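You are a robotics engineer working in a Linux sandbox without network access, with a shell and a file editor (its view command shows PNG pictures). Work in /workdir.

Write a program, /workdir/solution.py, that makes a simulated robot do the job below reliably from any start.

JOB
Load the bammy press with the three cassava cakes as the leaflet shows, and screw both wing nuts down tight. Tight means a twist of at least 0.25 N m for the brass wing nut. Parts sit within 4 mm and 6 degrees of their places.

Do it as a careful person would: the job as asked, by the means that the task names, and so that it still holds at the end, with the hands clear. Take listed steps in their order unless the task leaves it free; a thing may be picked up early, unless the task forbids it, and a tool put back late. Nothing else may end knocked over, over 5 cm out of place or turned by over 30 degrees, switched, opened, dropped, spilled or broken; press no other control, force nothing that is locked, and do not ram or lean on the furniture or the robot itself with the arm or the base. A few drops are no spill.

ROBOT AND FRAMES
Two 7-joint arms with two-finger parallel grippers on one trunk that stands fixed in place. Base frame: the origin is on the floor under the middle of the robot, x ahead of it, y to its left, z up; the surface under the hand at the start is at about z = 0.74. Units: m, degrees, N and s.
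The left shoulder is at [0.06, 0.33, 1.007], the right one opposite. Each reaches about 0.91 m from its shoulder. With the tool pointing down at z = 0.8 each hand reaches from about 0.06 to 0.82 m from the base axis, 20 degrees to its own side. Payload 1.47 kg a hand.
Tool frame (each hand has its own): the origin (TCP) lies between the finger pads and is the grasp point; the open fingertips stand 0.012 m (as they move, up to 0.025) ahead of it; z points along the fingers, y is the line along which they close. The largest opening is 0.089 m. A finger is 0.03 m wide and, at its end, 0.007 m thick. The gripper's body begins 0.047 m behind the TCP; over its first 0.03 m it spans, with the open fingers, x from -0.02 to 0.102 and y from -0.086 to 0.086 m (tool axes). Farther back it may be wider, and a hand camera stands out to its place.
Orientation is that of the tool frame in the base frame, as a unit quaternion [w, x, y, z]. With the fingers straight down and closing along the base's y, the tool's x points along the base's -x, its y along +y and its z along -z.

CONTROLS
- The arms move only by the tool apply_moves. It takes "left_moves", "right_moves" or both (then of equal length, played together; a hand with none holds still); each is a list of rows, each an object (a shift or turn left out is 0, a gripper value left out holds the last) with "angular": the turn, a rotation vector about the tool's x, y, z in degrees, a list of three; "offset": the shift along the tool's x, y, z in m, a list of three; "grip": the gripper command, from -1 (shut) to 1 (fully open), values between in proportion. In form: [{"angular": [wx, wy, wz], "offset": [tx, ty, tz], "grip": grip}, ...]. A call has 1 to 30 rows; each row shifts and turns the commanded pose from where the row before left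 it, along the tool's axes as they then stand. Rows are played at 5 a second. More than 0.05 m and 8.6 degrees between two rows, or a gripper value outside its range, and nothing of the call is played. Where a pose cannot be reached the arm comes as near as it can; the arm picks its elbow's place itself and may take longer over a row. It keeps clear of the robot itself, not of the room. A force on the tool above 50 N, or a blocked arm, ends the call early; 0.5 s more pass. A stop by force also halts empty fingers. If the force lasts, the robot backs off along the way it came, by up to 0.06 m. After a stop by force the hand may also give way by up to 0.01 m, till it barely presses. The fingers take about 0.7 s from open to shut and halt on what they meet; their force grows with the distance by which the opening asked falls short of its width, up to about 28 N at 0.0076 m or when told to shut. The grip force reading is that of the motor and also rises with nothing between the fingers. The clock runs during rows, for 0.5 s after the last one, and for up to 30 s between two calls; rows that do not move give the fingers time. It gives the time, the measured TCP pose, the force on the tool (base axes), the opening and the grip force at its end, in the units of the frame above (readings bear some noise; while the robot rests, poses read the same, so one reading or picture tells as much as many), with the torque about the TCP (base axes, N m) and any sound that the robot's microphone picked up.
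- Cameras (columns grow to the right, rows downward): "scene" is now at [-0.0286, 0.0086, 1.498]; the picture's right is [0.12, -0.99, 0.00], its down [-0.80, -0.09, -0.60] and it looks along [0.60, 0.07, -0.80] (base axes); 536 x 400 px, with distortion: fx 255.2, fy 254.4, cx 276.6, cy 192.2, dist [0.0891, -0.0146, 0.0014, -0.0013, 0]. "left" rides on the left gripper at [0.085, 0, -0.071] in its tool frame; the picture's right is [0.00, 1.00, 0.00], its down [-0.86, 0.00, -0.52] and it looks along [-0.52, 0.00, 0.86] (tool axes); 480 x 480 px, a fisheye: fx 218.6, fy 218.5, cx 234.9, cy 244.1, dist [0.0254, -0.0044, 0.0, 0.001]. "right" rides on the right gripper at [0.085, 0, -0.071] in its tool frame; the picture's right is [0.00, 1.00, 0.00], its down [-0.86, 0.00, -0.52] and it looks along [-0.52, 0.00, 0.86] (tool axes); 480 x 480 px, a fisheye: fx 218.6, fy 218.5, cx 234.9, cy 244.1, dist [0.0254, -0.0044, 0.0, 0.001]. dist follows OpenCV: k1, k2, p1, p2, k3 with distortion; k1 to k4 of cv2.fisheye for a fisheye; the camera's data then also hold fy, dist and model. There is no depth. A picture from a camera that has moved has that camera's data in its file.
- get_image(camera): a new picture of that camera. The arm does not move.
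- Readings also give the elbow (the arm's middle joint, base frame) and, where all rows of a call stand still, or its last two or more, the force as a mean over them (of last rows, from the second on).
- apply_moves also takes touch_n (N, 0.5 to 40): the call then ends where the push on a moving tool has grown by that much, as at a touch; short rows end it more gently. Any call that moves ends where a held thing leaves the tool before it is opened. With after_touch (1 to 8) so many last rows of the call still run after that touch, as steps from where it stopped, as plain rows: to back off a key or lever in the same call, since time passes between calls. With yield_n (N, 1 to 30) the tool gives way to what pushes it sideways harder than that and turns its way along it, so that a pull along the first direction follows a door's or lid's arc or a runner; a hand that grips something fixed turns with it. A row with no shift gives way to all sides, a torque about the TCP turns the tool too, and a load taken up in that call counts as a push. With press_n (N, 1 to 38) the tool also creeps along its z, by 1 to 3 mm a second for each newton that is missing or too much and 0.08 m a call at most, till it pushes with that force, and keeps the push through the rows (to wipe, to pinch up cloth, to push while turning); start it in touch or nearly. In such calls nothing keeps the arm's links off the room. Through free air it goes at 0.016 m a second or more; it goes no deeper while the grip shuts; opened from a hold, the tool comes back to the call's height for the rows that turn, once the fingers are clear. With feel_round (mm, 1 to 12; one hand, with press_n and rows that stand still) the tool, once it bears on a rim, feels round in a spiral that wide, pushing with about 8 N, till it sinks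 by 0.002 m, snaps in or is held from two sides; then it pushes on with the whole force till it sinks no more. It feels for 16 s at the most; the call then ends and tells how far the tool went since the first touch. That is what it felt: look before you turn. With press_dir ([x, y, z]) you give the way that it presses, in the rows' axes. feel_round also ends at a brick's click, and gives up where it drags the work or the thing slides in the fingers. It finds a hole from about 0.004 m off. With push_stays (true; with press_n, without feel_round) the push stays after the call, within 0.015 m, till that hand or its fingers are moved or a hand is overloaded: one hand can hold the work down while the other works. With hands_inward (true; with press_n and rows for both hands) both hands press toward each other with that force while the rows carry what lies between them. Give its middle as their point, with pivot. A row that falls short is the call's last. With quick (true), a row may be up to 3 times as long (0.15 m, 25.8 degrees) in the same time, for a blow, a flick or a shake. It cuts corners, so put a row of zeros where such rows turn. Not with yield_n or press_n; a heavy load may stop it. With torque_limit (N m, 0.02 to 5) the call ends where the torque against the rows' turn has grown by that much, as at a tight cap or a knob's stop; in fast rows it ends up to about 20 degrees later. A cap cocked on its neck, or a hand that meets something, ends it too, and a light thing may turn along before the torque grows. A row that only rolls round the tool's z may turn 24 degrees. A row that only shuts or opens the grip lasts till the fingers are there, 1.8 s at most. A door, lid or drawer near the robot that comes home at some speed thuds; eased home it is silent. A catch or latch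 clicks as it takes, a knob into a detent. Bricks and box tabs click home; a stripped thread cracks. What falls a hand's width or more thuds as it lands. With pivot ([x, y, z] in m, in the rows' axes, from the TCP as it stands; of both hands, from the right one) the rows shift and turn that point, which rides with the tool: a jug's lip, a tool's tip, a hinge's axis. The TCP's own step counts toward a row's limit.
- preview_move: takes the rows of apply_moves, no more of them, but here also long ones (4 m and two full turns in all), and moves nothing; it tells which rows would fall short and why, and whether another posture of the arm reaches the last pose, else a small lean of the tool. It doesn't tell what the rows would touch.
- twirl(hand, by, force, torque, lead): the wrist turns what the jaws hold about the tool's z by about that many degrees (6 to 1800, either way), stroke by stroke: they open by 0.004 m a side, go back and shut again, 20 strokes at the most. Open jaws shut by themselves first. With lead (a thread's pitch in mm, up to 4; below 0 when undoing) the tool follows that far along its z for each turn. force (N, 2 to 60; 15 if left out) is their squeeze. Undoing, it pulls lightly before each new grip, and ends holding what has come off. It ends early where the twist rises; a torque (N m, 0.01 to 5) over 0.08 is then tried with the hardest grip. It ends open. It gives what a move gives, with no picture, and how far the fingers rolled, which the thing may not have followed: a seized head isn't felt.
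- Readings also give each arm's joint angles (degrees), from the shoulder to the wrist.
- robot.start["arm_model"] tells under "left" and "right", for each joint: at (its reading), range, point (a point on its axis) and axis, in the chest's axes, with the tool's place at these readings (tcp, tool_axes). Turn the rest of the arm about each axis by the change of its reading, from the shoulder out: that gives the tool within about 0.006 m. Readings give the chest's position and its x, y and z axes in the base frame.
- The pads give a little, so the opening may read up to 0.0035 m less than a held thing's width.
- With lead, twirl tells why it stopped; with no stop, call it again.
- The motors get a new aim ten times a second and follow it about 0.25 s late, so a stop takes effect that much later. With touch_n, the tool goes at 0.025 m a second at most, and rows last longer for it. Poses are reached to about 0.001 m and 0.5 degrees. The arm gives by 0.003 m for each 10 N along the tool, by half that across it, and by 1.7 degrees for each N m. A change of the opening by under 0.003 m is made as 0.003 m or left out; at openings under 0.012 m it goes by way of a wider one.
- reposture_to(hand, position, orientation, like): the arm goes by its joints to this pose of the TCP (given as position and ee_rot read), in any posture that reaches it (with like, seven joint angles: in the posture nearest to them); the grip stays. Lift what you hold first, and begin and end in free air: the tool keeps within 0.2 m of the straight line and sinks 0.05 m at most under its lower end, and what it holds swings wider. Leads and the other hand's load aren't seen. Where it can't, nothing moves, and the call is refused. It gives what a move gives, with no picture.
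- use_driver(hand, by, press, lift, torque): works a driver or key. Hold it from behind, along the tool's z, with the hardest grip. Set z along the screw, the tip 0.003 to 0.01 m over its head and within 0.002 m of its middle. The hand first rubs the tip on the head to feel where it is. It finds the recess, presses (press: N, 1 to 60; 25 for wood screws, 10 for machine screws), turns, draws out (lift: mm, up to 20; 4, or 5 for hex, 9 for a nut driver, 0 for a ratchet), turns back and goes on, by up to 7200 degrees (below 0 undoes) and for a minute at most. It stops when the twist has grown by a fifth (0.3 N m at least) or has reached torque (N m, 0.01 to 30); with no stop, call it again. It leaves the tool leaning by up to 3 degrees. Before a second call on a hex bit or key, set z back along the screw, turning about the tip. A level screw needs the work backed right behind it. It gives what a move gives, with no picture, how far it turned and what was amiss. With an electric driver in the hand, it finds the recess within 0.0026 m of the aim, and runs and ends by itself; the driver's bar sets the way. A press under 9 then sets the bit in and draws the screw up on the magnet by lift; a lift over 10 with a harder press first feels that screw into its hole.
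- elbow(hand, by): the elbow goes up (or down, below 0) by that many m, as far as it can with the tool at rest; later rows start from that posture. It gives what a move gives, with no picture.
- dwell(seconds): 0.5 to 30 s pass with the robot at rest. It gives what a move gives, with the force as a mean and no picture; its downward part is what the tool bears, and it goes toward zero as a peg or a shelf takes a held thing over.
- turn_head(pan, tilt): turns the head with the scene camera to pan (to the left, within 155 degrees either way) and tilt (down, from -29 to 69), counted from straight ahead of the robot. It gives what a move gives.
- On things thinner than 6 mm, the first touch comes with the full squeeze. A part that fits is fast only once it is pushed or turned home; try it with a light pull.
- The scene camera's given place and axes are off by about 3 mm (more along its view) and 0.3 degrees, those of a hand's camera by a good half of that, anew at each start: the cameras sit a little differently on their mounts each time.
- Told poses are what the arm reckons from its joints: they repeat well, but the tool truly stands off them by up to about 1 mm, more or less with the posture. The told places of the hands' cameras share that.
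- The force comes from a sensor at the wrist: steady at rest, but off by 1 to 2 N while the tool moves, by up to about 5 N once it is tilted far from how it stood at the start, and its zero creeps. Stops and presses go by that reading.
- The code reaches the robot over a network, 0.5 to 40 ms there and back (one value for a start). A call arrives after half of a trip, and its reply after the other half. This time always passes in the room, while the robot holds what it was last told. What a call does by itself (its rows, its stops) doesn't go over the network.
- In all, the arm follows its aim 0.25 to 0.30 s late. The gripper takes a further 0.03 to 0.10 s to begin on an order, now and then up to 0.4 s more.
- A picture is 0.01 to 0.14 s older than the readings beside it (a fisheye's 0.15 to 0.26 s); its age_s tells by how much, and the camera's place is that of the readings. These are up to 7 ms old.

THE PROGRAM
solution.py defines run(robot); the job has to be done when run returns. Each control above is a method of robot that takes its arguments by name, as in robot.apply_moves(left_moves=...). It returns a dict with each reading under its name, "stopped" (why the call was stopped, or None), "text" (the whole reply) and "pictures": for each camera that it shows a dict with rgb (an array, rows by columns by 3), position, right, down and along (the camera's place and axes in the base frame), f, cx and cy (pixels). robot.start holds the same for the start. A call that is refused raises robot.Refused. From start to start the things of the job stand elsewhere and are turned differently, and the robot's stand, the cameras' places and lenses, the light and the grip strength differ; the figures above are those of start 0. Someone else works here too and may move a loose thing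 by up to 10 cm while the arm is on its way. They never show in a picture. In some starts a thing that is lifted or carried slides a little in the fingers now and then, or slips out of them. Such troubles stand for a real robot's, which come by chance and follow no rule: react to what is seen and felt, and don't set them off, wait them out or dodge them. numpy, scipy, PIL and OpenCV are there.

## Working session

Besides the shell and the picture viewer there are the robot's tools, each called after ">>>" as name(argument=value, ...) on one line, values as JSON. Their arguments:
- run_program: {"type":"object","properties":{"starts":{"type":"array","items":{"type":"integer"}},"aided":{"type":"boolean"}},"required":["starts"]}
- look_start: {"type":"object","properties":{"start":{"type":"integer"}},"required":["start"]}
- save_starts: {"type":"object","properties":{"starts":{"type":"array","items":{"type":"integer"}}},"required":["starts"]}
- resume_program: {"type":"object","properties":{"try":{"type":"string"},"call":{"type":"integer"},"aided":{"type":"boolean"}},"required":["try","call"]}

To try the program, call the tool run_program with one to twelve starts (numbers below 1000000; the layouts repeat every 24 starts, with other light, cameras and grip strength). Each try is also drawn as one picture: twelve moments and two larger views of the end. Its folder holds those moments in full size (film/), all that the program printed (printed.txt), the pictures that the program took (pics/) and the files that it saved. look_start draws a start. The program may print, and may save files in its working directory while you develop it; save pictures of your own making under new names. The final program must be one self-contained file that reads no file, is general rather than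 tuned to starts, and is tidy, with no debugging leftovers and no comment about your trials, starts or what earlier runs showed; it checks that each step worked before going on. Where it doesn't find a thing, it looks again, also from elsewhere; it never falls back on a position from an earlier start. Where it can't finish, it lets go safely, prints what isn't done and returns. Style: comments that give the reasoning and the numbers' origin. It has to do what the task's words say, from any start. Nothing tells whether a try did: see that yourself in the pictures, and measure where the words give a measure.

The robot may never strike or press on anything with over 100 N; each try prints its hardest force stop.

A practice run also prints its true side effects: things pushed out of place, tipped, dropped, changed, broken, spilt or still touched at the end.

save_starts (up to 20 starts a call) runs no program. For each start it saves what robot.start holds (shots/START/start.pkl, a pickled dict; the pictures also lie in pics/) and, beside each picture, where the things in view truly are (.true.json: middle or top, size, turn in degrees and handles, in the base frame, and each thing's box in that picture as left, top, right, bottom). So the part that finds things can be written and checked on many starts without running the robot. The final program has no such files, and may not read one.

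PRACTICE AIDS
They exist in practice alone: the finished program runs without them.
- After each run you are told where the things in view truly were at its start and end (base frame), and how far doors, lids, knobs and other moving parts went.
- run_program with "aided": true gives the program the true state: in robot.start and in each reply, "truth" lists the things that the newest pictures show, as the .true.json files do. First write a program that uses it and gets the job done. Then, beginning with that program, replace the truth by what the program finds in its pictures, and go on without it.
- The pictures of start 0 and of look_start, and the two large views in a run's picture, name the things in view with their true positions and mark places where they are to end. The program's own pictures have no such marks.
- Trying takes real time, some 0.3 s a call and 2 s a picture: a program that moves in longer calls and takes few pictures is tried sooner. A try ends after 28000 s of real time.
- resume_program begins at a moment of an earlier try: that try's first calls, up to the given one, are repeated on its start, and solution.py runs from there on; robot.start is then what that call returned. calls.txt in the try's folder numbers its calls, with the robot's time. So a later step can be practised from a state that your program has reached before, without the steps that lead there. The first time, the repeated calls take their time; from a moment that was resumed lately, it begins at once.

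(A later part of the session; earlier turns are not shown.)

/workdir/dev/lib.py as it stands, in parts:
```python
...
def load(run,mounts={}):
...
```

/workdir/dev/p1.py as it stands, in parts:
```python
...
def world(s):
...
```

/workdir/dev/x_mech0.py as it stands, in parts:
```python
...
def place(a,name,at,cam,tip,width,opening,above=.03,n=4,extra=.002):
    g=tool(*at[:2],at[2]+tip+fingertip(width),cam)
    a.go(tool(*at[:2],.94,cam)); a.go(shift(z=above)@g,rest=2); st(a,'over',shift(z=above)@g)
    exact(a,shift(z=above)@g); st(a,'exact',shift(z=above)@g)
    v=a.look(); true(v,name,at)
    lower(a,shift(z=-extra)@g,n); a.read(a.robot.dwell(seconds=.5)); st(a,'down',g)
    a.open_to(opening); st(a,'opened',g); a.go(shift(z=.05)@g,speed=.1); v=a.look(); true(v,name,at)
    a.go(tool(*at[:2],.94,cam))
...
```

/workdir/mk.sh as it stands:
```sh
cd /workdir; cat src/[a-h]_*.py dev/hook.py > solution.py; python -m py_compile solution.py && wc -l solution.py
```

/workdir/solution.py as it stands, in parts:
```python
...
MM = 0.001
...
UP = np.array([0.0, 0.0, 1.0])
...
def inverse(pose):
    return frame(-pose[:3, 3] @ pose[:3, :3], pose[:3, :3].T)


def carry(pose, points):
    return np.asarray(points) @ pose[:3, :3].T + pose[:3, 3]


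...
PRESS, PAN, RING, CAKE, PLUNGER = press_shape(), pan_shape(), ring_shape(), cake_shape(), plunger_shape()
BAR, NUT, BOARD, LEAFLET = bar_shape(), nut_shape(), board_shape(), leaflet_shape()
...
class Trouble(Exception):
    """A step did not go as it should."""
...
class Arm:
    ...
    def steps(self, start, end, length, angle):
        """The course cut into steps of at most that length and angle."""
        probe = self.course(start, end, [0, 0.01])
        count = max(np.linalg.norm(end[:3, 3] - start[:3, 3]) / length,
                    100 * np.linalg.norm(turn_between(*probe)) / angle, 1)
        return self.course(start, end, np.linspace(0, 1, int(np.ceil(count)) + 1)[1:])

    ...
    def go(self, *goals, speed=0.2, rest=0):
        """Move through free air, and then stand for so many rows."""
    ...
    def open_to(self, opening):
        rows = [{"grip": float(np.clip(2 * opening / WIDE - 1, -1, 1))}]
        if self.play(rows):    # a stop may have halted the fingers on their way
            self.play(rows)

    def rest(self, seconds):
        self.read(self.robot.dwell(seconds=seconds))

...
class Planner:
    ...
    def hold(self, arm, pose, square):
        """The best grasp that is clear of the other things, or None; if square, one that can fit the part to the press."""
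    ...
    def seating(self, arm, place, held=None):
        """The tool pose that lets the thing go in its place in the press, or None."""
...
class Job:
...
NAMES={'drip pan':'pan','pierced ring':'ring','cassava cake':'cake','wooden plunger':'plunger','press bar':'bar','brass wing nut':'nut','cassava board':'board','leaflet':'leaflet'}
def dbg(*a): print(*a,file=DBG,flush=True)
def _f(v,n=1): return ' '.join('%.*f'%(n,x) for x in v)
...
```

```bash
cd /workdir && cat > dev/stress.py <<'EOF'

# ---- dev: drop parts near the press
DROPPED=set(); RNG=[None]; KINDS=[None]
_carry=Job.carry_to
def carry_to(self,planner,tool):
    if RNG[0] is None:
        RNG[0]=np.random.default_rng(int(self.arm.robot.start['pictures']['scene']['rgb'].sum()))
        KINDS[0]=MASKS[RNG[0].integers(len(MASKS))]; dbg('KINDS',[k.name for k in KINDS[0]])
    rng=RNG[0]; place=self.vacant[0]; arm=self.arm
    if traceback.extract_stack()[-2].name=='insert' and place not in DROPPED and place.shape in KINDS[0]:
        DROPPED.add(place)
        route=planner.route(arm,planner.seating(arm,place.pose,self.load.held),self.load.held)
        fine=[(i,p) for i,(a,b) in enumerate(zip(route,route[1:])) for p in arm.steps(a,b,3*MM,3)]
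        near=[(i,p) for i,p in fine if abs(carry(inverse(self.press.pose),(p@self.load.held)[:3,3]))[1]<.075 and abs(carry(inverse(self.press.pose),(p@self.load.held)[:3,3]))[0]<.19]
        i,p=near[rng.integers(len(near))]
        arm.go(*route[:i+1],p,speed=.15)
        grip=self.load.hold.grip
        dbg('DROP',place.shape.name,'at',_f(carry(inverse(self.press.pose),carry(p@self.load.held,UP*place.shape.height/2))*1e3,0),'for',_f(carry(inverse(self.press.pose),place.middle)*1e3,0))
        arm.open_to(min(grip.width+8,88.7)*MM); arm.rest(.5); arm.open_to(grip.asked*MM)
        raise Trouble('forced drop')
    _carry(self,planner,tool)
Job.carry_to=carry_to
_round=Job.look_round
def look_round(self,arm,pose):
    views=_round(self,arm,pose); seen={}
    if self.part and traceback.extract_stack()[-2].name=='find':
        for v in views:
            for t in v.truth or []:
                if NAMES.get(t['name'])==self.part.shape.name and not any(o.shape is self.part.shape and np.linalg.norm(o.middle-t['centre'])<.004 for o in self.world.things):
                    seen['%s tilt %.0f'%(_f(carry(inverse(self.press.pose),t['centre'])*1e3,0),t['tilt'])]=1
        dbg('LIES',self.part.shape.name,' / '.join(seen) or 'unseen','pics',views[0].n,views[1].n)
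    return views
Job.look_round=look_round
_fill=Job.fill
def fill(self,place):
    try: _fill(self,place)
    except Trouble as t:
        dbg('FAILED',t); raise
    if place in DROPPED: dbg('RECOVERED',place.shape.name)
Job.fill=fill
MASKS=[(PAN,RING,NUT),(RING,CAKE,BAR),(CAKE,PLUNGER,NUT),(PLUNGER,BAR,NUT),(PAN,BAR,NUT)]
EOF
sh mk.sh; cat dev/stress.py >> solution.py
```

```text
1694 solution.py
```

>>> run_program(starts=[120,121,122,123,124,125,126,127,128,129,130,131], aided=true)

```text
start 120: the program ran to its end; ended at 843 s after 636 calls; force stops 2, the hardest at 58 N; side effects: none; picture: runs/028_start120/film.png
truly, at the start (base frame, m): drip pan middle [0.484, 0.473, 0.749], turned -19.0 degrees; pierced ring middle [0.731, 0.635, 0.759], turned 31.0 degrees; cassava cake middle [0.485, -0.184, 0.763], turned -124.0 degrees; wooden plunger middle [0.41, 0.026, 0.763], turned 43.0 degrees; pierced ring middle [0.731, 0.406, 0.759], turned -16.0 degrees; cassava cake middle [0.363, -0.275, 0.751], turned -43.0 degrees; wooden plunger middle [0.69, -0.141, 0.763], turned 129.0 degrees; pierced ring middle [0.503, 0.205, 0.759], turned 124.0 degrees; cassava cake middle [0.735, -0.341, 0.751], turned 23.0 degrees; wooden plunger middle [0.61, -0.407, 0.763], turned -11.0 degrees; press bar middle [0.699, 0.102, 0.751], turned -90.0 degrees; brass wing nut middle [0.723, 0.491, 0.752], turned -34.0 degrees; brass wing nut middle [0.798, -0.079, 0.752], turned -146.0 degrees; cassava board middle [0.471, -0.192, 0.746], turned -111.0 degrees
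truly, at the end (base frame, m): drip pan middle [0.587, 0.12, 0.779], turned -90.0 degrees; pierced ring middle [0.469, 0.124, 0.759], turned -101.0 degrees; cassava cake middle [0.485, -0.184, 0.763], turned -124.0 degrees; wooden plunger middle [0.41, 0.026, 0.763], turned 43.0 degrees; pierced ring middle [0.587, 0.196, 0.793], turned -33.0 degrees; cassava cake middle [0.363, -0.275, 0.751], turned -43.0 degrees; wooden plunger middle [0.69, -0.141, 0.763], turned 129.0 degrees; pierced ring middle [0.587, 0.12, 0.793], turned 40.0 degrees; cassava cake middle [0.735, -0.341, 0.751], turned 23.0 degrees; wooden plunger middle [0.61, -0.407, 0.763], turned -11.0 degrees; press bar middle [0.699, 0.102, 0.751], turned -90.0 degrees; brass wing nut middle [0.724, 0.49, 0.752], turned -34.0 degrees; brass wing nut middle [0.798, -0.079, 0.752], turned -146.0 degrees; cassava board middle [0.471, -0.192, 0.746], turned -111.0 degrees
Trying again: the pan is not where it was.
Trying again: forced drop.
Trying again: forced drop.
Trying again: forced drop.
Trying again: the left arm did not get where it was sent (stopped in row 11 (left hand): the held thing left the tool; the commanded pose is now the measured one).
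Trying again: the left arm did not get where it was sent (stopped in row 6 (left hand): the held thing left the tool; the commanded pose is now the measured one).
Trying again: the left arm did not get where it was sent (None).
Trying again: the left arm did not get where it was sent (stopped in row 5 (left hand): the force on the tool passed its limit at 58 N (the readings are from after the stop); the commanded pose is now the measured one).
Trying again: the left arm did not get where it was sent (None).
Trying again: the left arm did not get where it was sent (stopped in row 6 (left hand): the force on the tool passed its limit at 57 N (the readings are from after the stop); the commanded pose is now the measured one).
Trying again: the left arm did not get where it was sent (None).
Trying again: the left arm did not get where it was sent (None).
Trying again: the left arm did not get where it was sent (None).
Trying again: the left arm did not get where it was sent (None).
Not finished, as no ring could be put in its place. Still to be put in: ring, ring, cake, cake, cake, plunger, plunger, plunger, bar, nut, nut.
real time 1119 pictures 130

start 121: the program ran to its end; ended at 1611 s after 1137 calls; force stops 0; side effects: bammy cake0 broken; picture: runs/028_start121/film.png
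truly, at the start (base frame, m): drip pan middle [0.585, 0.39, 0.749], turned 82.0 degrees; pierced ring middle [0.725, 0.614, 0.759], turned -43.0 degrees; cassava cake middle [0.775, -0.106, 0.751], turned 117.0 degrees; wooden plunger middle [0.708, -0.403, 0.763], turned 81.0 degrees; pierced ring middle [0.776, 0.465, 0.759], turned 56.0 degrees; cassava cake middle [0.462, 0.035, 0.751], turned -8.0 degrees; wooden plunger middle [0.638, -0.315, 0.763], turned -8.0 degrees; pierced ring middle [0.359, 0.252, 0.759], turned 174.0 degrees; cassava cake middle [0.632, -0.198, 0.751], turned 47.0 degrees; wooden plunger middle [0.519, -0.453, 0.763], turned -17.0 degrees; press bar middle [0.77, 0.18, 0.751], turned -80.0 degrees; brass wing nut middle [0.478, 0.165, 0.752], turned 105.0 degrees; brass wing nut middle [0.364, 0.022, 0.752], turned 63.0 degrees; cassava board middle [0.538, -0.265, 0.746], turned -90.0 degrees
truly, at the end (base frame, m): drip pan middle [0.587, 0.069, 0.779], turned 90.0 degrees; pierced ring middle [0.586, -0.007, 0.793], turned -35.0 degrees; wooden plunger middle [0.588, 0.071, 0.819], turned -159.0 degrees; pierced ring middle [0.588, 0.145, 0.793], turned 11.0 degrees; wooden plunger middle [0.588, 0.144, 0.819], turned -127.0 degrees; pierced ring middle [0.588, 0.07, 0.793], turned -100.0 degrees; wooden plunger middle [0.587, -0.005, 0.819], turned 12.0 degrees; press bar middle [0.587, 0.069, 0.853], turned -90.0 degrees; brass wing nut middle [0.588, 0.218, 0.876], turned -150.0 degrees; brass wing nut middle [0.588, -0.078, 0.876], turned 52.0 degrees; cassava board middle [0.538, -0.265, 0.746], turned -90.0 degrees
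Trying again: forced drop.
Trying again: forced drop.
Trying again: forced drop.
Trying again: forced drop.
Trying again: forced drop.
Trying again: forced drop.
Trying again: the cake lies otherwise than was thought.
Trying again: the cake lies otherwise than was thought.
Trying again: forced drop.
The press is loaded and both wing nuts are tight.
real time 2321 pictures 171

start 122: the program ran to its end; ended at 1626 s after 1099 calls; force stops 0; side effects: none; picture: runs/028_start122/film.png
truly, at the start (base frame, m): drip pan middle [0.447, 0.215, 0.749], turned 87.0 degrees; pierced ring middle [0.654, 0.481, 0.759], turned -117.0 degrees; cassava cake middle [0.496, -0.429, 0.751], turned -131.0 degrees; wooden plunger middle [0.639, -0.535, 0.763], turned -31.0 degrees; pierced ring middle [0.903, 0.302, 0.759], turned 136.0 degrees; cassava cake middle [0.761, -0.469, 0.751], turned -51.0 degrees; wooden plunger middle [0.444, -0.024, 0.763], turned -60.0 degrees; pierced ring middle [0.572, 0.257, 0.759], turned -127.0 degrees; cassava cake middle [0.694, -0.187, 0.757], turned 136.0 degrees; wooden plunger middle [0.91, -0.353, 0.763], turned 42.0 degrees; press bar middle [0.742, 0.043, 0.751], turned 86.0 degrees; brass wing nut middle [0.783, 0.274, 0.752], turned -150.0 degrees; brass wing nut middle [0.769, -0.317, 0.752], turned -168.0 degrees; cassava board middle [0.623, -0.31, 0.746], turned -93.0 degrees
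truly, at the end (base frame, m): drip pan middle [0.638, 0.021, 0.779], turned 90.0 degrees; pierced ring middle [0.637, -0.056, 0.793], turned 11.0 degrees; wooden plunger middle [0.638, 0.022, 0.819], turned 89.0 degrees; pierced ring middle [0.638, 0.021, 0.793], turned 167.0 degrees; wooden plunger middle [0.639, 0.096, 0.819], turned 174.0 degrees; pierced ring middle [0.639, 0.096, 0.793], turned 74.0 degrees; wooden plunger middle [0.638, -0.057, 0.819], turned -78.0 degrees; press bar middle [0.638, 0.019, 0.853], turned 90.0 degrees; brass wing nut middle [0.638, -0.128, 0.876], turned -77.0 degrees; brass wing nut middle [0.638, 0.168, 0.876], turned -113.0 degrees; cassava board middle [0.623, -0.31, 0.746], turned -93.0 degrees
Trying again: forced drop.
Trying again: no pan can be taken.
Trying again: the right arm did not get where it was sent (stopped in row 3 (right hand): the held thing left the tool; the commanded pose is now the measured one).
Trying again: forced drop.
Trying again: the ring did not come up with the hand.
Trying again: forced drop.
Trying again: forced drop.
Trying again: the ring is not where it was.
Trying again: forced drop.
Trying again: no nut can be taken.
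Trying again: forced drop.
The press is loaded and both wing nuts are tight.
real time 2349 pictures 172

start 123: the program ran to its end; ended at 1426 s after 982 calls; force stops 0; side effects: none; picture: runs/028_start123/film.png
truly, at the start (base frame, m): drip pan middle [0.599, 0.325, 0.749], turned -160.0 degrees; pierced ring middle [0.888, 0.346, 0.759], turned 172.0 degrees; cassava cake middle [0.676, -0.39, 0.751], turned -57.0 degrees; wooden plunger middle [0.576, -0.28, 0.763], turned -25.0 degrees; pierced ring middle [0.549, 0.523, 0.759], turned -44.0 degrees; cassava cake middle [0.523, -0.424, 0.758], turned -103.0 degrees; wooden plunger middle [0.467, 0.031, 0.763], turned 112.0 degrees; pierced ring middle [0.446, 0.147, 0.759], turned 55.0 degrees; cassava cake middle [0.487, -0.245, 0.763], turned -166.0 degrees; wooden plunger middle [0.763, -0.367, 0.763], turned 45.0 degrees; press bar middle [0.733, 0.02, 0.751], turned 103.0 degrees; brass wing nut middle [0.768, 0.251, 0.752], turned -13.0 degrees; brass wing nut middle [0.722, -0.221, 0.752], turned 135.0 degrees; cassava board middle [0.469, -0.331, 0.746], turned -92.0 degrees
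truly, at the end (base frame, m): drip pan middle [0.589, 0.02, 0.779], turned 90.0 degrees; pierced ring middle [0.589, -0.055, 0.793], turned -65.0 degrees; wooden plunger middle [0.588, 0.02, 0.819], turned 99.0 degrees; pierced ring middle [0.589, 0.096, 0.793], turned -86.0 degrees; wooden plunger middle [0.589, 0.095, 0.819], turned 111.0 degrees; pierced ring middle [0.589, 0.02, 0.793], turned -76.0 degrees; wooden plunger middle [0.588, -0.054, 0.819], turned 75.0 degrees; press bar middle [0.588, 0.019, 0.853], turned 90.0 degrees; brass wing nut middle [0.588, 0.168, 0.876], turned 28.0 degrees; brass wing nut middle [0.588, -0.128, 0.876], turned -114.0 degrees; cassava board middle [0.469, -0.331, 0.746], turned -92.0 degrees
Trying again: forced drop.
Trying again: forced drop.
Trying again: forced drop.
Trying again: the ring is not where it was.
Trying again: forced drop.
Trying again: forced drop.
Trying again: forced drop.
Trying again: forced drop.
The press is loaded and both wing nuts are tight.
real time 2015 pictures 143

start 124: the program ran to its end; ended at 1701 s after 1169 calls; force stops 0; side effects: bammy cake2 broken; picture: runs/028_start124/film.png
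truly, at the start (base frame, m): drip pan middle [0.539, 0.564, 0.749], turned -88.0 degrees; pierced ring middle [0.641, 0.674, 0.759], turned 144.0 degrees; cassava cake middle [0.496, 0.249, 0.751], turned 28.0 degrees; wooden plunger middle [0.413, 0.189, 0.763], turned 96.0 degrees; pierced ring middle [0.64, 0.522, 0.759], turned -5.0 degrees; cassava cake middle [0.45, -0.246, 0.751], turned -79.0 degrees; wooden plunger middle [0.651, -0.271, 0.763], turned 100.0 degrees; pierced ring middle [0.739, 0.408, 0.759], turned -150.0 degrees; cassava cake middle [0.667, -0.073, 0.751], turned 133.0 degrees; wooden plunger middle [0.802, 0.006, 0.763], turned -40.0 degrees; press bar middle [0.822, 0.527, 0.751], turned -90.0 degrees; brass wing nut middle [0.341, 0.332, 0.752], turned 170.0 degrees; brass wing nut middle [0.697, 0.165, 0.752], turned -101.0 degrees; cassava board middle [0.538, -0.115, 0.746], turned -90.0 degrees
truly, at the end (base frame, m): drip pan middle [0.589, 0.219, 0.779], turned -90.0 degrees; pierced ring middle [0.589, 0.296, 0.793], turned -35.0 degrees; wooden plunger middle [0.589, 0.297, 0.819], turned 77.0 degrees; pierced ring middle [0.588, 0.219, 0.793], turned -35.0 degrees; wooden plunger middle [0.588, 0.22, 0.819], turned 161.0 degrees; pierced ring middle [0.589, 0.143, 0.793], turned 15.0 degrees; wooden plunger middle [0.59, 0.142, 0.819], turned -99.0 degrees; press bar middle [0.589, 0.22, 0.853], turned -90.0 degrees; brass wing nut middle [0.494, 0.05, 0.748], turned 109.0 degrees; brass wing nut middle [0.588, 0.368, 0.876], turned 51.0 degrees
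Trying again: the pan is not where it was.
Trying again: forced drop.
Trying again: forced drop.
Trying again: forced drop.
Trying again: forced drop.
Trying again: forced drop.
Trying again: no plunger can be taken.
Trying again: forced drop.
Trying again: the plunger is not where it was.
Trying again: forced drop.
Trying again: forced drop.
Trying again: no nut can be taken.
Trying again: no nut can be taken.
Trying again: no nut can be taken.
Trying again: no nut can be taken.
Trying again: no nut can be taken.
Trying again: no nut can be taken.
Trying again: no nut can be taken.
Trying again: the nut lies otherwise than was thought.
Trying again: no nut can be taken.
Trying again: the nut lies otherwise than was thought.
Not finished, as no nut could be put in its place. Still to be put in: nut.
real time 2343 pictures 188

start 125: the program ran to its end; ended at 1273 s after 742 calls; force stops 0; side effects: none; picture: runs/028_start125/film.png
truly, at the start (base frame, m): drip pan middle [0.351, 0.256, 0.749], turned 70.0 degrees; pierced ring middle [0.565, 0.582, 0.759], turned 15.0 degrees; cassava cake middle [0.398, -0.232, 0.751], turned 64.0 degrees; wooden plunger middle [0.479, 0.228, 0.763], turned -79.0 degrees; pierced ring middle [0.56, 0.449, 0.759], turned 84.0 degrees; cassava cake middle [0.543, -0.287, 0.751], turned 24.0 degrees; wooden plunger middle [0.838, -0.128, 0.763], turned 26.0 degrees; pierced ring middle [0.679, 0.492, 0.759], turned 64.0 degrees; cassava cake middle [0.638, 0.005, 0.751], turned -144.0 degrees; wooden plunger middle [0.728, -0.151, 0.763], turned 67.0 degrees; press bar middle [0.757, 0.271, 0.751], turned -90.0 degrees; brass wing nut middle [0.468, 0.605, 0.752], turned -123.0 degrees; brass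 wing nut middle [0.729, 0.043, 0.752], turned 55.0 degrees; cassava board middle [0.46, -0.132, 0.746], turned -85.0 degrees
truly, at the end (base frame, m): drip pan middle [0.588, 0.219, 0.779], turned 89.0 degrees; pierced ring middle [0.589, 0.296, 0.793], turned -165.0 degrees; wooden plunger middle [0.589, 0.297, 0.819], turned -19.0 degrees; pierced ring middle [0.588, 0.143, 0.793], turned -143.0 degrees; wooden plunger middle [0.588, 0.221, 0.819], turned 87.0 degrees; pierced ring middle [0.588, 0.22, 0.793], turned 34.0 degrees; wooden plunger middle [0.589, 0.144, 0.819], turned -54.0 degrees; press bar middle [0.672, 0.217, 0.757], turned -86.0 degrees; brass wing nut middle [0.468, 0.605, 0.752], turned -123.0 degrees; brass wing nut middle [0.729, 0.043, 0.752], turned 55.0 degrees
Trying again: forced drop.
Trying again: the ring is not where it was.
Trying again: forced drop.
Trying again: the bar is not where it was.
Trying again: the fingers did not get round the bar.
Trying again: the fingers did not get round the bar.
Trying again: the fingers did not get round the bar.
Trying again: the bar is not where it was.
Trying again: the fingers did not get round the bar.
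Trying again: the fingers did not get round the bar.
Trying again: the fingers did not get round the bar.
Trying again: no bar can be taken.
Trying again: no bar can be taken.
Trying again: no bar can be taken.
Not finished, as no bar could be put in its place. Still to be put in: bar, nut, nut.
real time 1783 pictures 141

start 126: the program ran to its end; ended at 1542 s after 1011 calls; force stops 0; side effects: none; picture: runs/028_start126/film.png
truly, at the start (base frame, m): drip pan middle [0.377, 0.502, 0.749], turned 160.0 degrees; pierced ring middle [0.714, 0.693, 0.759], turned 168.0 degrees; cassava cake middle [0.59, -0.23, 0.763], turned -101.0 degrees; wooden plunger middle [0.705, 0.067, 0.763], turned -113.0 degrees; pierced ring middle [0.756, 0.554, 0.759], turned 37.0 degrees; cassava cake middle [0.805, -0.072, 0.751], turned 30.0 degrees; wooden plunger middle [0.361, -0.012, 0.763], turned 46.0 degrees; pierced ring middle [0.796, 0.385, 0.759], turned 92.0 degrees; cassava cake middle [0.489, -0.287, 0.757], turned 165.0 degrees; wooden plunger middle [0.685, -0.286, 0.763], turned -140.0 degrees; press bar middle [0.71, 0.287, 0.751], turned -88.0 degrees; brass wing nut middle [0.372, 0.27, 0.752], turned -146.0 degrees; brass wing nut middle [0.428, 0.123, 0.752], turned 91.0 degrees; cassava board middle [0.559, -0.152, 0.746], turned -95.0 degrees
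truly, at the end (base frame, m): drip pan middle [0.589, 0.221, 0.779], turned 90.0 degrees; pierced ring middle [0.588, 0.297, 0.793], turned 50.0 degrees; wooden plunger middle [0.588, 0.223, 0.819], turned -55.0 degrees; pierced ring middle [0.588, 0.145, 0.793], turned 126.0 degrees; wooden plunger middle [0.588, 0.298, 0.819], turned 120.0 degrees; pierced ring middle [0.588, 0.221, 0.793], turned 123.0 degrees; wooden plunger middle [0.588, 0.145, 0.819], turned 101.0 degrees; press bar middle [0.864, 0.204, 0.751], turned -94.0 degrees; brass wing nut middle [0.372, 0.27, 0.752], turned -146.0 degrees; brass wing nut middle [0.428, 0.123, 0.752], turned 91.0 degrees
Trying again: forced drop.
Trying again: forced drop.
Trying again: forced drop.
Trying again: the ring lies otherwise than was thought.
Trying again: no ring can be taken.
Trying again: forced drop.
Trying again: forced drop.
Trying again: forced drop.
Trying again: forced drop.
Trying again: the fingers did not get round the bar.
Trying again: the fingers did not get round the bar.
Trying again: no bar can be taken.
Trying again: no bar can be taken.
Trying again: no bar can be taken.
Trying again: no bar can be taken.
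Trying again: no bar can be taken.
Trying again: no bar can be taken.
Trying again: the left arm did not get where it was sent (stopped in row 2 (left hand): the arm was blocked; the commanded pose is now the measured one).
Trying again: no bar can be taken.
Trying again: no bar can be taken.
Not finished, as no bar could be put in its place. Still to be put in: bar, nut, nut.
real time 2025 pictures 173

start 127: the program ran to its end; ended at 2046 s after 1400 calls; force stops 0; side effects: none; picture: runs/028_start127/film.png
truly, at the start (base frame, m): drip pan middle [0.378, 0.271, 0.749], turned -92.0 degrees; pierced ring middle [0.81, 0.59, 0.759], turned -153.0 degrees; cassava cake middle [0.487, -0.004, 0.751], turned -42.0 degrees; wooden plunger middle [0.811, -0.083, 0.763], turned 95.0 degrees; pierced ring middle [0.559, 0.369, 0.759], turned 58.0 degrees; cassava cake middle [0.755, -0.322, 0.751], turned 23.0 degrees; wooden plunger middle [0.659, -0.327, 0.763], turned -66.0 degrees; pierced ring middle [0.723, 0.308, 0.759], turned -141.0 degrees; cassava cake middle [0.591, -0.233, 0.759], turned -5.0 degrees; wooden plunger middle [0.337, -0.14, 0.763], turned -61.0 degrees; press bar middle [0.71, 0.078, 0.751], turned -81.0 degrees; brass wing nut middle [0.701, 0.393, 0.752], turned -134.0 degrees; brass wing nut middle [0.66, -0.145, 0.752], turned 18.0 degrees; cassava board middle [0.537, -0.218, 0.746], turned -90.0 degrees
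truly, at the end (base frame, m): drip pan middle [0.587, 0.121, 0.779], turned -90.0 degrees; pierced ring middle [0.586, 0.045, 0.793], turned -79.0 degrees; wooden plunger middle [0.586, 0.046, 0.819], turned 1.0 degrees; pierced ring middle [0.587, 0.196, 0.793], turned -63.0 degrees; wooden plunger middle [0.588, 0.12, 0.819], turned 176.0 degrees; pierced ring middle [0.587, 0.12, 0.793], turned -156.0 degrees; wooden plunger middle [0.588, 0.196, 0.819], turned 169.0 degrees; press bar middle [0.871, 0.112, 0.757], turned -93.0 degrees; brass wing nut middle [0.701, 0.393, 0.752], turned -134.0 degrees; brass wing nut middle [0.66, -0.145, 0.752], turned 18.0 degrees; cassava board middle [0.537, -0.218, 0.746], turned -90.0 degrees
Trying again: the ring is not where it was.
Trying again: forced drop.
Trying again: the plunger is not where it was.
Trying again: forced drop.
Trying again: the plunger is not where it was.
Trying again: forced drop.
Trying again: the plunger is not where it was.
Trying again: forced drop.
Trying again: no bar can be taken.
Trying again: no bar can be taken.
Trying again: no bar can be taken.
Trying again: the bar is not where it was.
Trying again: no bar can be taken.
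Trying again: no bar can be taken.
Trying again: no bar can be taken.
Trying again: the bar is not where it was.
Trying again: the bar is not where it was.
Trying again: no bar can be taken.
Trying again: no bar can be taken.
Not finished, as no bar could be put in its place. Still to be put in: bar, nut, nut.
real time 2772 pictures 261

start 128: the program ran to its end; ended at 1920 s after 1555 calls; force stops 0; side effects: none; picture: runs/028_start128/film.png
truly, at the start (base frame, m): drip pan middle [0.38, 0.365, 0.749], turned -81.0 degrees; pierced ring middle [0.742, 0.257, 0.759], turned 178.0 degrees; cassava cake middle [0.403, -0.192, 0.763], turned -71.0 degrees; wooden plunger middle [0.837, -0.271, 0.763], turned -173.0 degrees; pierced ring middle [0.53, 0.393, 0.759], turned -75.0 degrees; cassava cake middle [0.502, 0.013, 0.751], turned -61.0 degrees; wooden plunger middle [0.378, 0.063, 0.763], turned -178.0 degrees; pierced ring middle [0.646, 0.317, 0.759], turned -158.0 degrees; cassava cake middle [0.653, -0.426, 0.751], turned 145.0 degrees; wooden plunger middle [0.751, -0.358, 0.763], turned 145.0 degrees; press bar middle [0.799, -0.029, 0.751], turned 87.0 degrees; brass wing nut middle [0.702, 0.459, 0.752], turned -46.0 degrees; brass wing nut middle [0.701, -0.144, 0.752], turned 153.0 degrees; cassava board middle [0.468, -0.256, 0.746], turned -67.0 degrees
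truly, at the end (base frame, m): drip pan middle [0.589, 0.069, 0.779], turned -90.0 degrees; pierced ring middle [0.59, 0.069, 0.793], turned -78.0 degrees; cassava cake middle [0.403, -0.192, 0.763], turned -71.0 degrees; wooden plunger middle [0.837, -0.271, 0.763], turned -173.0 degrees; pierced ring middle [0.502, 0.207, 0.769], turned -114.0 degrees; cassava cake middle [0.502, 0.013, 0.751], turned -61.0 degrees; wooden plunger middle [0.378, 0.063, 0.763], turned -178.0 degrees; pierced ring middle [0.589, 0.145, 0.793], turned 82.0 degrees; cassava cake middle [0.653, -0.426, 0.751], turned 145.0 degrees; wooden plunger middle [0.751, -0.358, 0.763], turned 145.0 degrees; press bar middle [0.799, -0.029, 0.751], turned 87.0 degrees; brass wing nut middle [0.702, 0.459, 0.752], turned -46.0 degrees; brass wing nut middle [0.701, -0.144, 0.752], turned 153.0 degrees; cassava board middle [0.468, -0.256, 0.746], turned -67.0 degrees
Trying again: forced drop.
Trying again: the ring is not where it was.
Trying again: forced drop.
Trying again: forced drop.
Trying again: no ring can be taken.
Trying again: no ring can be taken.
Trying again: no ring can be taken.
Trying again: no ring can be taken.
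Trying again: no ring can be taken.
Trying again: no ring can be taken.
Trying again: no ring can be taken.
Trying again: no ring can be taken.
Trying again: no ring can be taken.
Trying again: no ring can be taken.
Trying again: no ring can be taken.
Trying again: no ring can be taken.
Not finished, as no ring could be put in its place. Still to be put in: ring, cake, cake, cake, plunger, plunger, plunger, bar, nut, nut.
real time 2496 pictures 306

start 129: the program ran to its end; ended at 1606 s after 1294 calls; force stops 0; side effects: none; picture: runs/028_start129/film.png
truly, at the start (base frame, m): drip pan middle [0.54, 0.501, 0.749], turned 59.0 degrees; pierced ring middle [0.79, 0.545, 0.759], turned 58.0 degrees; cassava cake middle [0.499, -0.12, 0.758], turned 32.0 degrees; wooden plunger middle [0.705, -0.305, 0.763], turned 100.0 degrees; pierced ring middle [0.724, 0.361, 0.759], turned -41.0 degrees; cassava cake middle [0.594, -0.163, 0.758], turned 33.0 degrees; wooden plunger middle [0.317, -0.145, 0.763], turned -51.0 degrees; pierced ring middle [0.412, 0.046, 0.759], turned -86.0 degrees; cassava cake middle [0.568, -0.392, 0.763], turned -170.0 degrees; wooden plunger middle [0.766, -0.108, 0.763], turned -73.0 degrees; press bar middle [0.738, 0.116, 0.751], turned -83.0 degrees; brass wing nut middle [0.585, 0.304, 0.752], turned 11.0 degrees; brass wing nut middle [0.74, -0.227, 0.752], turned 2.0 degrees; cassava board middle [0.538, -0.265, 0.746], turned -90.0 degrees
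truly, at the end (base frame, m): drip pan middle [0.589, 0.07, 0.779], turned 90.0 degrees; pierced ring middle [0.554, 0.343, 0.769], turned -172.0 degrees; cassava cake middle [0.499, -0.12, 0.758], turned 32.0 degrees; wooden plunger middle [0.705, -0.305, 0.763], turned 100.0 degrees; pierced ring middle [0.695, 0.152, 0.769], turned -79.0 degrees; cassava cake middle [0.594, -0.163, 0.758], turned 33.0 degrees; wooden plunger middle [0.317, -0.145, 0.763], turned -51.0 degrees; pierced ring middle [0.589, 0.145, 0.793], turned 151.0 degrees; cassava cake middle [0.568, -0.392, 0.763], turned -170.0 degrees; wooden plunger middle [0.766, -0.108, 0.763], turned -73.0 degrees; press bar middle [0.738, 0.116, 0.751], turned -83.0 degrees; brass wing nut middle [0.584, 0.302, 0.752], turned 9.0 degrees; brass wing nut middle [0.74, -0.227, 0.752], turned 2.0 degrees; cassava board middle [0.538, -0.265, 0.746], turned -90.0 degrees
Trying again: the left arm did not get where it was sent (stopped in row 3 (left hand): the held thing left the tool; the commanded pose is now the measured one).
Trying again: the left arm did not get where it was sent (stopped in row 3 (left hand): the held thing left the tool; the commanded pose is now the measured one).
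Trying again: forced drop.
Trying again: the ring is not where it was.
Trying again: forced drop.
Trying again: no ring can be taken.
Trying again: no ring can be taken.
Trying again: no ring can be taken.
Trying again: no ring can be taken.
Trying again: no ring can be taken.
Trying again: no ring can be taken.
Trying again: no ring can be taken.
Trying again: no ring can be taken.
Trying again: no ring can be taken.
Trying again: no ring can be taken.
Not finished, as no ring could be put in its place. Still to be put in: ring, ring, cake, cake, cake, plunger, plunger, plunger, bar, nut, nut.
real time 1963 pictures 254

start 130: the program ran to its end; ended at 371 s after 171 calls; force stops 0; side effects: none; picture: runs/028_start130/film.png
truly, at the start (base frame, m): drip pan middle [0.461, 0.3, 0.749], turned 78.0 degrees; pierced ring middle [0.872, 0.451, 0.759], turned 62.0 degrees; cassava cake middle [0.64, -0.044, 0.76], turned -153.0 degrees; wooden plunger middle [0.747, -0.177, 0.763], turned 105.0 degrees; pierced ring middle [0.707, 0.521, 0.759], turned 63.0 degrees; cassava cake middle [0.774, -0.091, 0.751], turned 91.0 degrees; wooden plunger middle [0.514, 0.101, 0.763], turned 12.0 degrees; pierced ring middle [0.53, 0.513, 0.759], turned -173.0 degrees; cassava cake middle [0.538, 0.012, 0.751], turned -125.0 degrees; wooden plunger middle [0.669, -0.371, 0.763], turned 66.0 degrees; press bar middle [0.769, 0.195, 0.751], turned 87.0 degrees; brass wing nut middle [0.682, 0.411, 0.752], turned -138.0 degrees; brass wing nut middle [0.865, -0.148, 0.752], turned -158.0 degrees; cassava board middle [0.591, -0.178, 0.746], turned -97.0 degrees
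truly, at the end (base frame, m): drip pan middle [0.589, 0.161, 0.788], turned 88.0 degrees; pierced ring middle [0.872, 0.451, 0.759], turned 62.0 degrees; cassava cake middle [0.64, -0.044, 0.76], turned -153.0 degrees; wooden plunger middle [0.747, -0.177, 0.763], turned 105.0 degrees; pierced ring middle [0.707, 0.521, 0.759], turned 63.0 degrees; cassava cake middle [0.774, -0.091, 0.751], turned 91.0 degrees; wooden plunger middle [0.514, 0.101, 0.763], turned 12.0 degrees; pierced ring middle [0.53, 0.513, 0.759], turned -173.0 degrees; cassava cake middle [0.538, 0.012, 0.751], turned -125.0 degrees; wooden plunger middle [0.669, -0.371, 0.763], turned 66.0 degrees; press bar middle [0.769, 0.195, 0.751], turned 87.0 degrees; brass wing nut middle [0.682, 0.411, 0.752], turned -138.0 degrees; brass wing nut middle [0.865, -0.148, 0.752], turned -158.0 degrees
Trying again: forced drop.
Trying again: the pan lies otherwise than was thought.
Trying again: no pan can be taken.
Trying again: the pan lies otherwise than was thought.
Trying again: no pan can be taken.
Trying again: the pan lies otherwise than was thought.
Trying again: no pan can be taken.
Trying again: the pan lies otherwise than was thought.
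Trying again: no pan can be taken.
Trying again: the pan lies otherwise than was thought.
Trying again: no pan can be taken.
Trying again: the pan lies otherwise than was thought.
Not finished, as no pan could be put in its place. Still to be put in: pan, ring, ring, ring, cake, cake, cake, plunger, plunger, plunger, bar, nut, nut.
real time 592 pictures 38

start 131: the program ran to its end; ended at 1542 s after 1005 calls; force stops 1, the hardest at 50 N; side effects: none; picture: runs/028_start131/film.png
truly, at the start (base frame, m): drip pan middle [0.525, 0.368, 0.749], turned -4.0 degrees; pierced ring middle [0.8, 0.446, 0.759], turned 108.0 degrees; cassava cake middle [0.501, -0.325, 0.763], turned -12.0 degrees; wooden plunger middle [0.595, -0.179, 0.763], turned 153.0 degrees; pierced ring middle [0.54, 0.514, 0.759], turned -134.0 degrees; cassava cake middle [0.411, -0.282, 0.757], turned -25.0 degrees; wooden plunger middle [0.682, -0.234, 0.763], turned 163.0 degrees; pierced ring middle [0.456, 0.152, 0.759], turned -113.0 degrees; cassava cake middle [0.755, -0.302, 0.751], turned 94.0 degrees; wooden plunger middle [0.382, 0.051, 0.763], turned -32.0 degrees; press bar middle [0.746, 0.008, 0.751], turned 83.0 degrees; brass wing nut middle [0.744, 0.533, 0.752], turned 36.0 degrees; brass wing nut middle [0.702, -0.375, 0.752], turned 68.0 degrees; cassava board middle [0.475, -0.209, 0.746], turned -92.0 degrees
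truly, at the end (base frame, m): drip pan middle [0.588, 0.119, 0.779], turned -90.0 degrees; pierced ring middle [0.587, 0.044, 0.793], turned -163.0 degrees; wooden plunger middle [0.586, 0.12, 0.819], turned -86.0 degrees; pierced ring middle [0.589, 0.196, 0.793], turned 46.0 degrees; wooden plunger middle [0.586, 0.044, 0.819], turned 178.0 degrees; pierced ring middle [0.587, 0.12, 0.793], turned -113.0 degrees; wooden plunger middle [0.589, 0.197, 0.819], turned 27.0 degrees; press bar middle [0.589, 0.12, 0.853], turned 90.0 degrees; brass wing nut middle [0.588, 0.268, 0.876], turned -143.0 degrees; brass wing nut middle [0.811, 0.002, 0.748], turned -18.0 degrees; cassava board middle [0.475, -0.209, 0.746], turned -92.0 degrees
Trying again: the pan is not where it was.
Trying again: the fingers did not get round the pan.
Trying again: no pan can be taken.
Trying again: forced drop.
Trying again: forced drop.
Trying again: forced drop.
Trying again: forced drop.
Trying again: the nut lies otherwise than was thought.
Trying again: no nut can be taken.
Trying again: no nut can be taken.
Trying again: the fingers did not get round the nut.
Trying again: the nut lies otherwise than was thought.
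Trying again: no nut can be taken.
Trying again: no nut can be taken.
Trying again: no nut can be taken.
Trying again: no nut can be taken.
Trying again: no nut can be taken.
Trying again: no nut can be taken.
Not finished, as no nut could be put in its place. Still to be put in: nut.
real time 2237 pictures 163
```

```bash
cd /workdir; for s in 120 121 122 123 124 125 126 127 128 129 130 131; do echo "--- $s"; grep -E "^DROP|^LIES|^RECOV|^FAILED" runs/028_start$s/debug.txt | awk '/^DROP/{printf "\n%s %s,%s,%s:",$2,$4,$5,$6; n=0} /^LIES/{ if(n<3){ $1="";$2=""; sub(/ pics.*/,""); printf " [%s ]",$0}; n++} /^RECOV/{printf " OK(%d)",n} /^FAILED/{printf " FAIL"}' | sed 1d; echo; done
```

```text
--- 120
pan 25,21,166: [  14 15 47 tilt 6 ] OK(1)
ring 79,-3,88: [  77 1 53 tilt 0 ] OK(1)
ring 3,11,101: [  3 8 60 tilt 15 ] [  384 -113 25 tilt 13 / 3 8 60 tilt 15 ] [  219 -83 19 tilt 0 / 3 8 60 tilt 15 ] FAIL
--- 121
ring 73,29,87: [  86 6 59 tilt 12 ] OK(1)
ring 68,-61,111: [  55 -133 19 tilt 180 ] OK(1)
ring -93,-32,87: OK(0)
cake 82,41,104: [  90 89 22 tilt 142 ] OK(1)
cake 7,21,104: [  10 18 83 tilt 180 ] OK(1)
cake -57,-37,104: [  -20 -164 11 tilt 0 ] OK(1)
bar 22,-46,154: [  22 -129 11 tilt 180 ] OK(1)
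--- 122
pan -2,54,69: [  6 97 24 tilt 22 ] [  66 120 9 tilt 0 ] [  66 120 9 tilt 0 ] OK(3)
ring 124,-56,87: [  73 -84 40 tilt 155 ] [  215 70 19 tilt 0 ] OK(2)
ring 40,30,111: [  12 188 19 tilt 180 ] OK(1)
ring -45,51,111: [  -1 91 29 tilt 90 ] OK(1)
nut 189,-12,157: [  189 -4 12 tilt 0 ] OK(1) [  199 -16 12 tilt 0 ]
nut -96,61,131: [  -79 146 12 tilt 0 ] OK(1)
--- 123
ring 79,10,87: [  75 1 53 tilt 0 ] OK(1)
ring -0,2,87: [  -1 0 53 tilt 0 ] OK(1)
ring -14,-53,111: [  3 -89 29 tilt 90 ] OK(1)
cake 59,12,103: [  56 11 83 tilt 0 ] OK(1)
cake -105,-74,94: [  -121 -130 11 tilt 180 ] OK(1)
cake -79,26,104: [  -79 26 83 tilt 0 ] OK(1)
bar 48,-69,111: [  47 -95 11 tilt 180 ] OK(1)
--- 124
cake 100,45,104: [  101 107 11 tilt 180 ] OK(1)
cake -22,16,104: [  -22 15 83 tilt 0 ] OK(1)
cake -115,56,111: [  -150 170 11 tilt 0 ] OK(1)
plunger 57,31,116: [  84 181 23 tilt 0 ] OK(1)
plunger -25,-28,116: [  -133 -79 25 tilt 90 ] OK(1) [  -168 -116 23 tilt 0 ]
plunger -130,51,113: [  -179 126 21 tilt 116 ] OK(1)
nut 142,40,159: [  159 40 42 tilt 0 ] OK(1)
nut -147,2,170: [  -173 96 8 tilt 102 ] [  -173 96 8 tilt 102 ] [  -172 96 8 tilt 102 ] FAIL
--- 125
pan 6,40,72: [  5 41 48 tilt 0 ] OK(1)
bar 17,-56,139: [  15 -118 17 tilt 90 ] [  15 -118 17 tilt 90 ] [  18 -127 17 tilt 90 ] FAIL
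--- 126
ring 78,-3,87: [  75 -1 53 tilt 0 ] OK(1)
ring 18,-17,111: [  5 -4 58 tilt 10 ] OK(1)
ring -50,56,107: [  -49 77 29 tilt 90 ] [  -17 112 29 tilt 90 ] OK(2)
cake 65,21,105: [  65 22 83 tilt 0 ] OK(1)
cake -36,24,105: [  -32 87 11 tilt 180 ] OK(1)
cake -113,43,103: [  -130 114 11 tilt 180 ] OK(1)
bar 1,-2,174: [  -12 -235 11 tilt 0 ] [  -15 -256 11 tilt 0 ] [  -17 -276 11 tilt 0 ] FAIL
--- 127
plunger -23,74,106: [  12 103 21 tilt 116 ] OK(1)
plunger -79,59,115: [  -80 125 21 tilt 116 ] OK(1)
plunger -94,42,115: [  -157 134 21 tilt 116 ] OK(1)
bar -5,-15,173: [  -8 -285 17 tilt 90 ] [  -8 -285 17 tilt 90 ] [  -8 -285 17 tilt 90 ] FAIL
--- 128
pan 9,19,161: [  9 20 48 tilt 0 ] OK(1)
ring 74,49,87: [  137 86 29 tilt 90 ] OK(1)
ring 89,-75,103: [  89 -172 19 tilt 180 / 137 86 29 tilt 90 ] OK(1) FAIL
--- 129
ring 105,-47,87: [  120 -98 29 tilt 90 ] OK(1)
ring 145,-54,122: [  274 35 29 tilt 90 / 83 -107 29 tilt 90 ] FAIL
--- 130
pan -9,49,127: [  -8 49 48 tilt 0 ] [  -8 49 48 tilt 0 ] [  -8 49 48 tilt 0 ] FAIL
--- 131
pan 76,45,161: [  75 43 48 tilt 0 ] OK(1)
bar -104,-54,153: [  -119 -121 11 tilt 180 ] OK(1)
nut 171,-3,167: [  211 -12 12 tilt 0 ] OK(1)
nut -170,-7,169: [  -212 -52 8 tilt 102 ] [  -210 -79 8 tilt 102 ] [  -213 -79 8 tilt 102 ] FAIL
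```

```bash
cd /workdir && seg(){ awk -v N=$2 '/^DROP/{k++} k==N' runs/028_start$1/debug.txt | grep -v -E "^      pic|stroke|tighten|closing" | cut -c1-165 | head -$3; }; echo 120; seg 120 3 75; echo; echo 130; seg 130 1 22
```

```text
120
DROP ring at 3 11 101 for 1 -1 53
!! TROUBLE forced drop
   held 0.17 seen-thought 0.0 0.1 -0.3 | -0.0 -0.0 -0.0 | true-thought 0.5 -2.8 41.3 tilt 15 w 0.0 sq 19.4
LIES ring 3 8 60 tilt 15 pics 41 42
   seated? 0.33 off [ 2.35  3.41 -0.  ] 0.0 free 0.53 [-0.65  5.52  5.91] lean 1.3
   seated? 0.34 off [-1.96  2.26 -0.  ] -0.0 free 0.64 [-1.59 -1.63  5.31] lean 5.9
   hunted ('0.36', array([580.52,  79.42, 797.57]), 'lean 52')
searching ring [0.52 0.08 0.94]
searching ring [0.72 0.08 0.94]
searching ring [0.52 0.3  0.94]
searching ring [ 0.52 -0.08  0.94]
searching ring [0.72 0.3  0.94]
searching ring [ 0.72 -0.08  0.94]
searching ring [0.33 0.08 0.94]
searching ring [0.33 0.3  0.94]
searching ring [ 0.33 -0.08  0.94]
searching ring [0.52 0.52 0.94]
searching ring [0.72 0.52 0.94]
searching ring [ 0.52 -0.3   0.94]
searching ring [ 0.72 -0.3   0.94]
searching ring [0.33 0.52 0.94]
searching ring [ 0.33 -0.3   0.94]
searching ring [ 0.52 -0.52  0.94]
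searching ring [ 0.72 -0.52  0.94]
searching ring [ 0.33 -0.52  0.94]
== ring [0.73 0.64 0.74] left  lean 12 cost 1.1 397.6
   measured 1.00 ring 732.3 634.9 759.0 yaw 0.0 lean 0 | err 1.3 -0.1 -0.0 yaw 31 tilt 0
   measured 0.98 ring 732.1 634.6 759.0 yaw 0.0 lean 0 | err 1.1 -0.4 0.0 yaw 31 tilt 0
   down #309 t 435 w 74.9 sq 0.1 F 0.2 -0.3 -0.2 T 0.05 0.01 0.02 err -0.5 -0.4 -0.3 | -0.0 -0.0 0.1  
   shut #310 t 437 w 58.3 sq 24.0 F 0.3 -0.6 -0.1 T 0.08 0.04 0.02 err -0.6 -0.5 -0.2 | -0.0 -0.0 0.1  
   held 0.67 seen-thought 0.1 1.1 -0.4 | -0.0 -0.0 -0.0 | true-thought -0.4 1.4 -0.2 tilt 0 w 58.3 sq 23.7
   STOPPED apply_moves #314 stopped in row 11 (left hand): the held thing left the tool; the commanded pose is now the measured one
!! TROUBLE the left arm did not get where it was sent (stopped in row 11 (left hand): the held thing left the tool; the commanded pose is now the measured one)
   held 0.04 seen-thought -0.2 -0.2 1.1 | 0.0 0.0 0.0 | true-thought 16.0 -7.6 48.8 tilt 13 w 0.0 sq 18.0
LIES ring 384 -113 25 tilt 13 / 3 8 60 tilt 15 pics 65 66
      odd ring level 0.52 odd 1.00 13 deg
      found ring [0.7  0.5  0.77] lean 13
   seated? 0.00 off [0. 0. 0.] 0.0 free 0.00 [0. 0. 0.] lean 0.0
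   seated? 0.00 off [0. 0. 0.] 0.0 free 0.00 [0. 0. 0.] lean 0.0
   hunted ('0.28', array([692.59, 524.38, 794.28]), 'lean 58')
searching ring [0.72 0.52 0.94]
searching ring [0.52 0.52 0.94]
searching ring [0.72 0.3  0.94]
searching ring [0.52 0.3  0.94]
searching ring [0.33 0.52 0.94]
searching ring [0.33 0.3  0.94]
searching ring [0.72 0.08 0.94]
searching ring [0.52 0.08 0.94]
searching ring [0.33 0.08 0.94]
searching ring [ 0.72 -0.08  0.94]
searching ring [ 0.52 -0.08  0.94]
searching ring [ 0.33 -0.08  0.94]
searching ring [ 0.72 -0.3   0.94]
searching ring [ 0.52 -0.3   0.94]
searching ring [ 0.33 -0.3   0.94]
searching ring [ 0.72 -0.52  0.94]
searching ring [ 0.52 -0.52  0.94]
searching ring [ 0.33 -0.52  0.94]
== ring [0.71 0.5  0.75] left  lean 2 cost 0.5 519.4
      odd ring level 0.51 odd 1.00 13 deg
   measured 1.00 ring 703.5 504.3 766.1 yaw -128.0 lean 13 | err 1.5 0.3 1.1 yaw 34 tilt 13
      odd ring level 0.45 odd 1.00 13 deg
   measured 1.00 ring 703.4 504.3 766.0 yaw -128.0 lean 13 | err 1.4 0.3 1.0 yaw 34 tilt 13
   down #441 t 602 w 75.1 sq 0.0 F 0.2 0.0 0.2 T 0.03 0.04 0.00 err 0.7 -0.4 -0.5 | -0.2 -0.0 0.2  
   shut #442 t 604 w 57.6 sq 23.7 F 0.2 -0.2 0.2 T 0.05 0.05 0.01 err 0.7 -0.5 -0.3 | -0.2 -0.0 0.2  
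   held 0.99 seen-thought 0.0 0.4 0.0 | -0.0 0.0 -0.0 | true-thought -0.7 1.8 0.9 tilt 13 w 57.6 sq 24.2
   set down #447 t 612 w 57.6 sq 22.9 F 0.0 0.0 0.6 T 0.02 -0.02 0.00 err -0.2 -0.1 1.1 | -0.3 0.1 -0.0 stopped in row 12 (left hand): the force on the to 
== ring [0.64 0.37 0.74] left square lean 0 cost 0.0 613.7
   measured 1.00 ring 644.7 373.1 759.0 yaw 150.1 lean 0 | err 0.7 0.1 -0.0 yaw 27 tilt 0
   measured 1.00 ring 644.4 373.1 759.0 yaw 150.1 lean 0 | err 0.4 0.1 0.0 yaw 27 tilt 0
   down #460 t 627 w 74.9 sq 0.0 F 0.3 -0.1 0.8 T 0.03 0.03 0.00 err -0.1 0.4 1.0 | 0.0 0.1 0.1  
   shut #461 t 629 w 57.6 sq 23.9 F 0.2 -0.2 0.3 T 0.04 0.03 -0.01 err -0.5 0.5 0.6 | 0.1 -0.0 0.1  
   held 0.93 seen-thought -0.0 0.4 -0.8 | -0.0 -0.0 -0.0 | true-thought -0.4 0.4 -0.6 tilt 0 w 57.6 sq 24.2
   STOPPED apply_moves #465 stopped in row 6 (left hand): the held thing left the tool; the commanded pose is now the measured one
!! TROUBLE the left arm did not get where it was sent (stopped in row 6 (left hand): the held thing left the tool; the commanded pose is now the measured one)

130
DROP pan at -9 49 127 for 0 0 39
!! TROUBLE forced drop
   held 0.89 seen-thought 0.4 0.1 -5.5 | 0.0 0.0 1.7 | true-thought 2.1 0.1 77.7 tilt 0 w 0.0 sq 22.8
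LIES pan -8 49 48 tilt 0 pics 20 21
   seated? 0.17 off [-1.17  0.97  0.  ] -0.1 free 0.21 [1.26 1.46 1.7 ] lean 2.2
   hunted ('0.90', array([588.64, 158.98, 778.99]), 'lean 1')
   hunted pan 588.6 158.9 788.0 yaw 87.4 lean 1 | err -0.4 -2.1 -0.0 yaw 88 tilt 0
== pan [0.59 0.16 0.78] left square lean 1 cost 0.5 140.5
      odd pan level 0.87 odd 0.92 1 deg
   measured 0.87 pan 587.7 166.9 749.0 yaw 87.5 lean 0 | err -1.3 5.9 -39.0 yaw 88 tilt 0
!! TROUBLE the pan lies otherwise than was thought
!! TROUBLE no pan can be taken
LIES pan -8 49 48 tilt 0 pics 23 24
   seated? 0.18 off [-1.2   1.11  0.  ] -0.1 free 0.19 [-4.87  1.45  0.98] lean 2.1
   hunted ('0.90', array([588.68, 158.94, 778.97]), 'lean 1')
   hunted pan 588.6 158.9 788.0 yaw 87.4 lean 1 | err -0.4 -2.1 -0.0 yaw 88 tilt 0
== pan [0.59 0.16 0.78] left square lean 1 cost 0.5 182.1
      odd pan level 0.87 odd 0.93 1 deg
   measured 0.87 pan 586.7 140.1 749.0 yaw 87.5 lean 0 | err -2.3 -20.9 -39.0 yaw 88 tilt 0
!! TROUBLE the pan lies otherwise than was thought
!! TROUBLE no pan can be taken
LIES pan -8 49 48 tilt 0 pics 26 27
```

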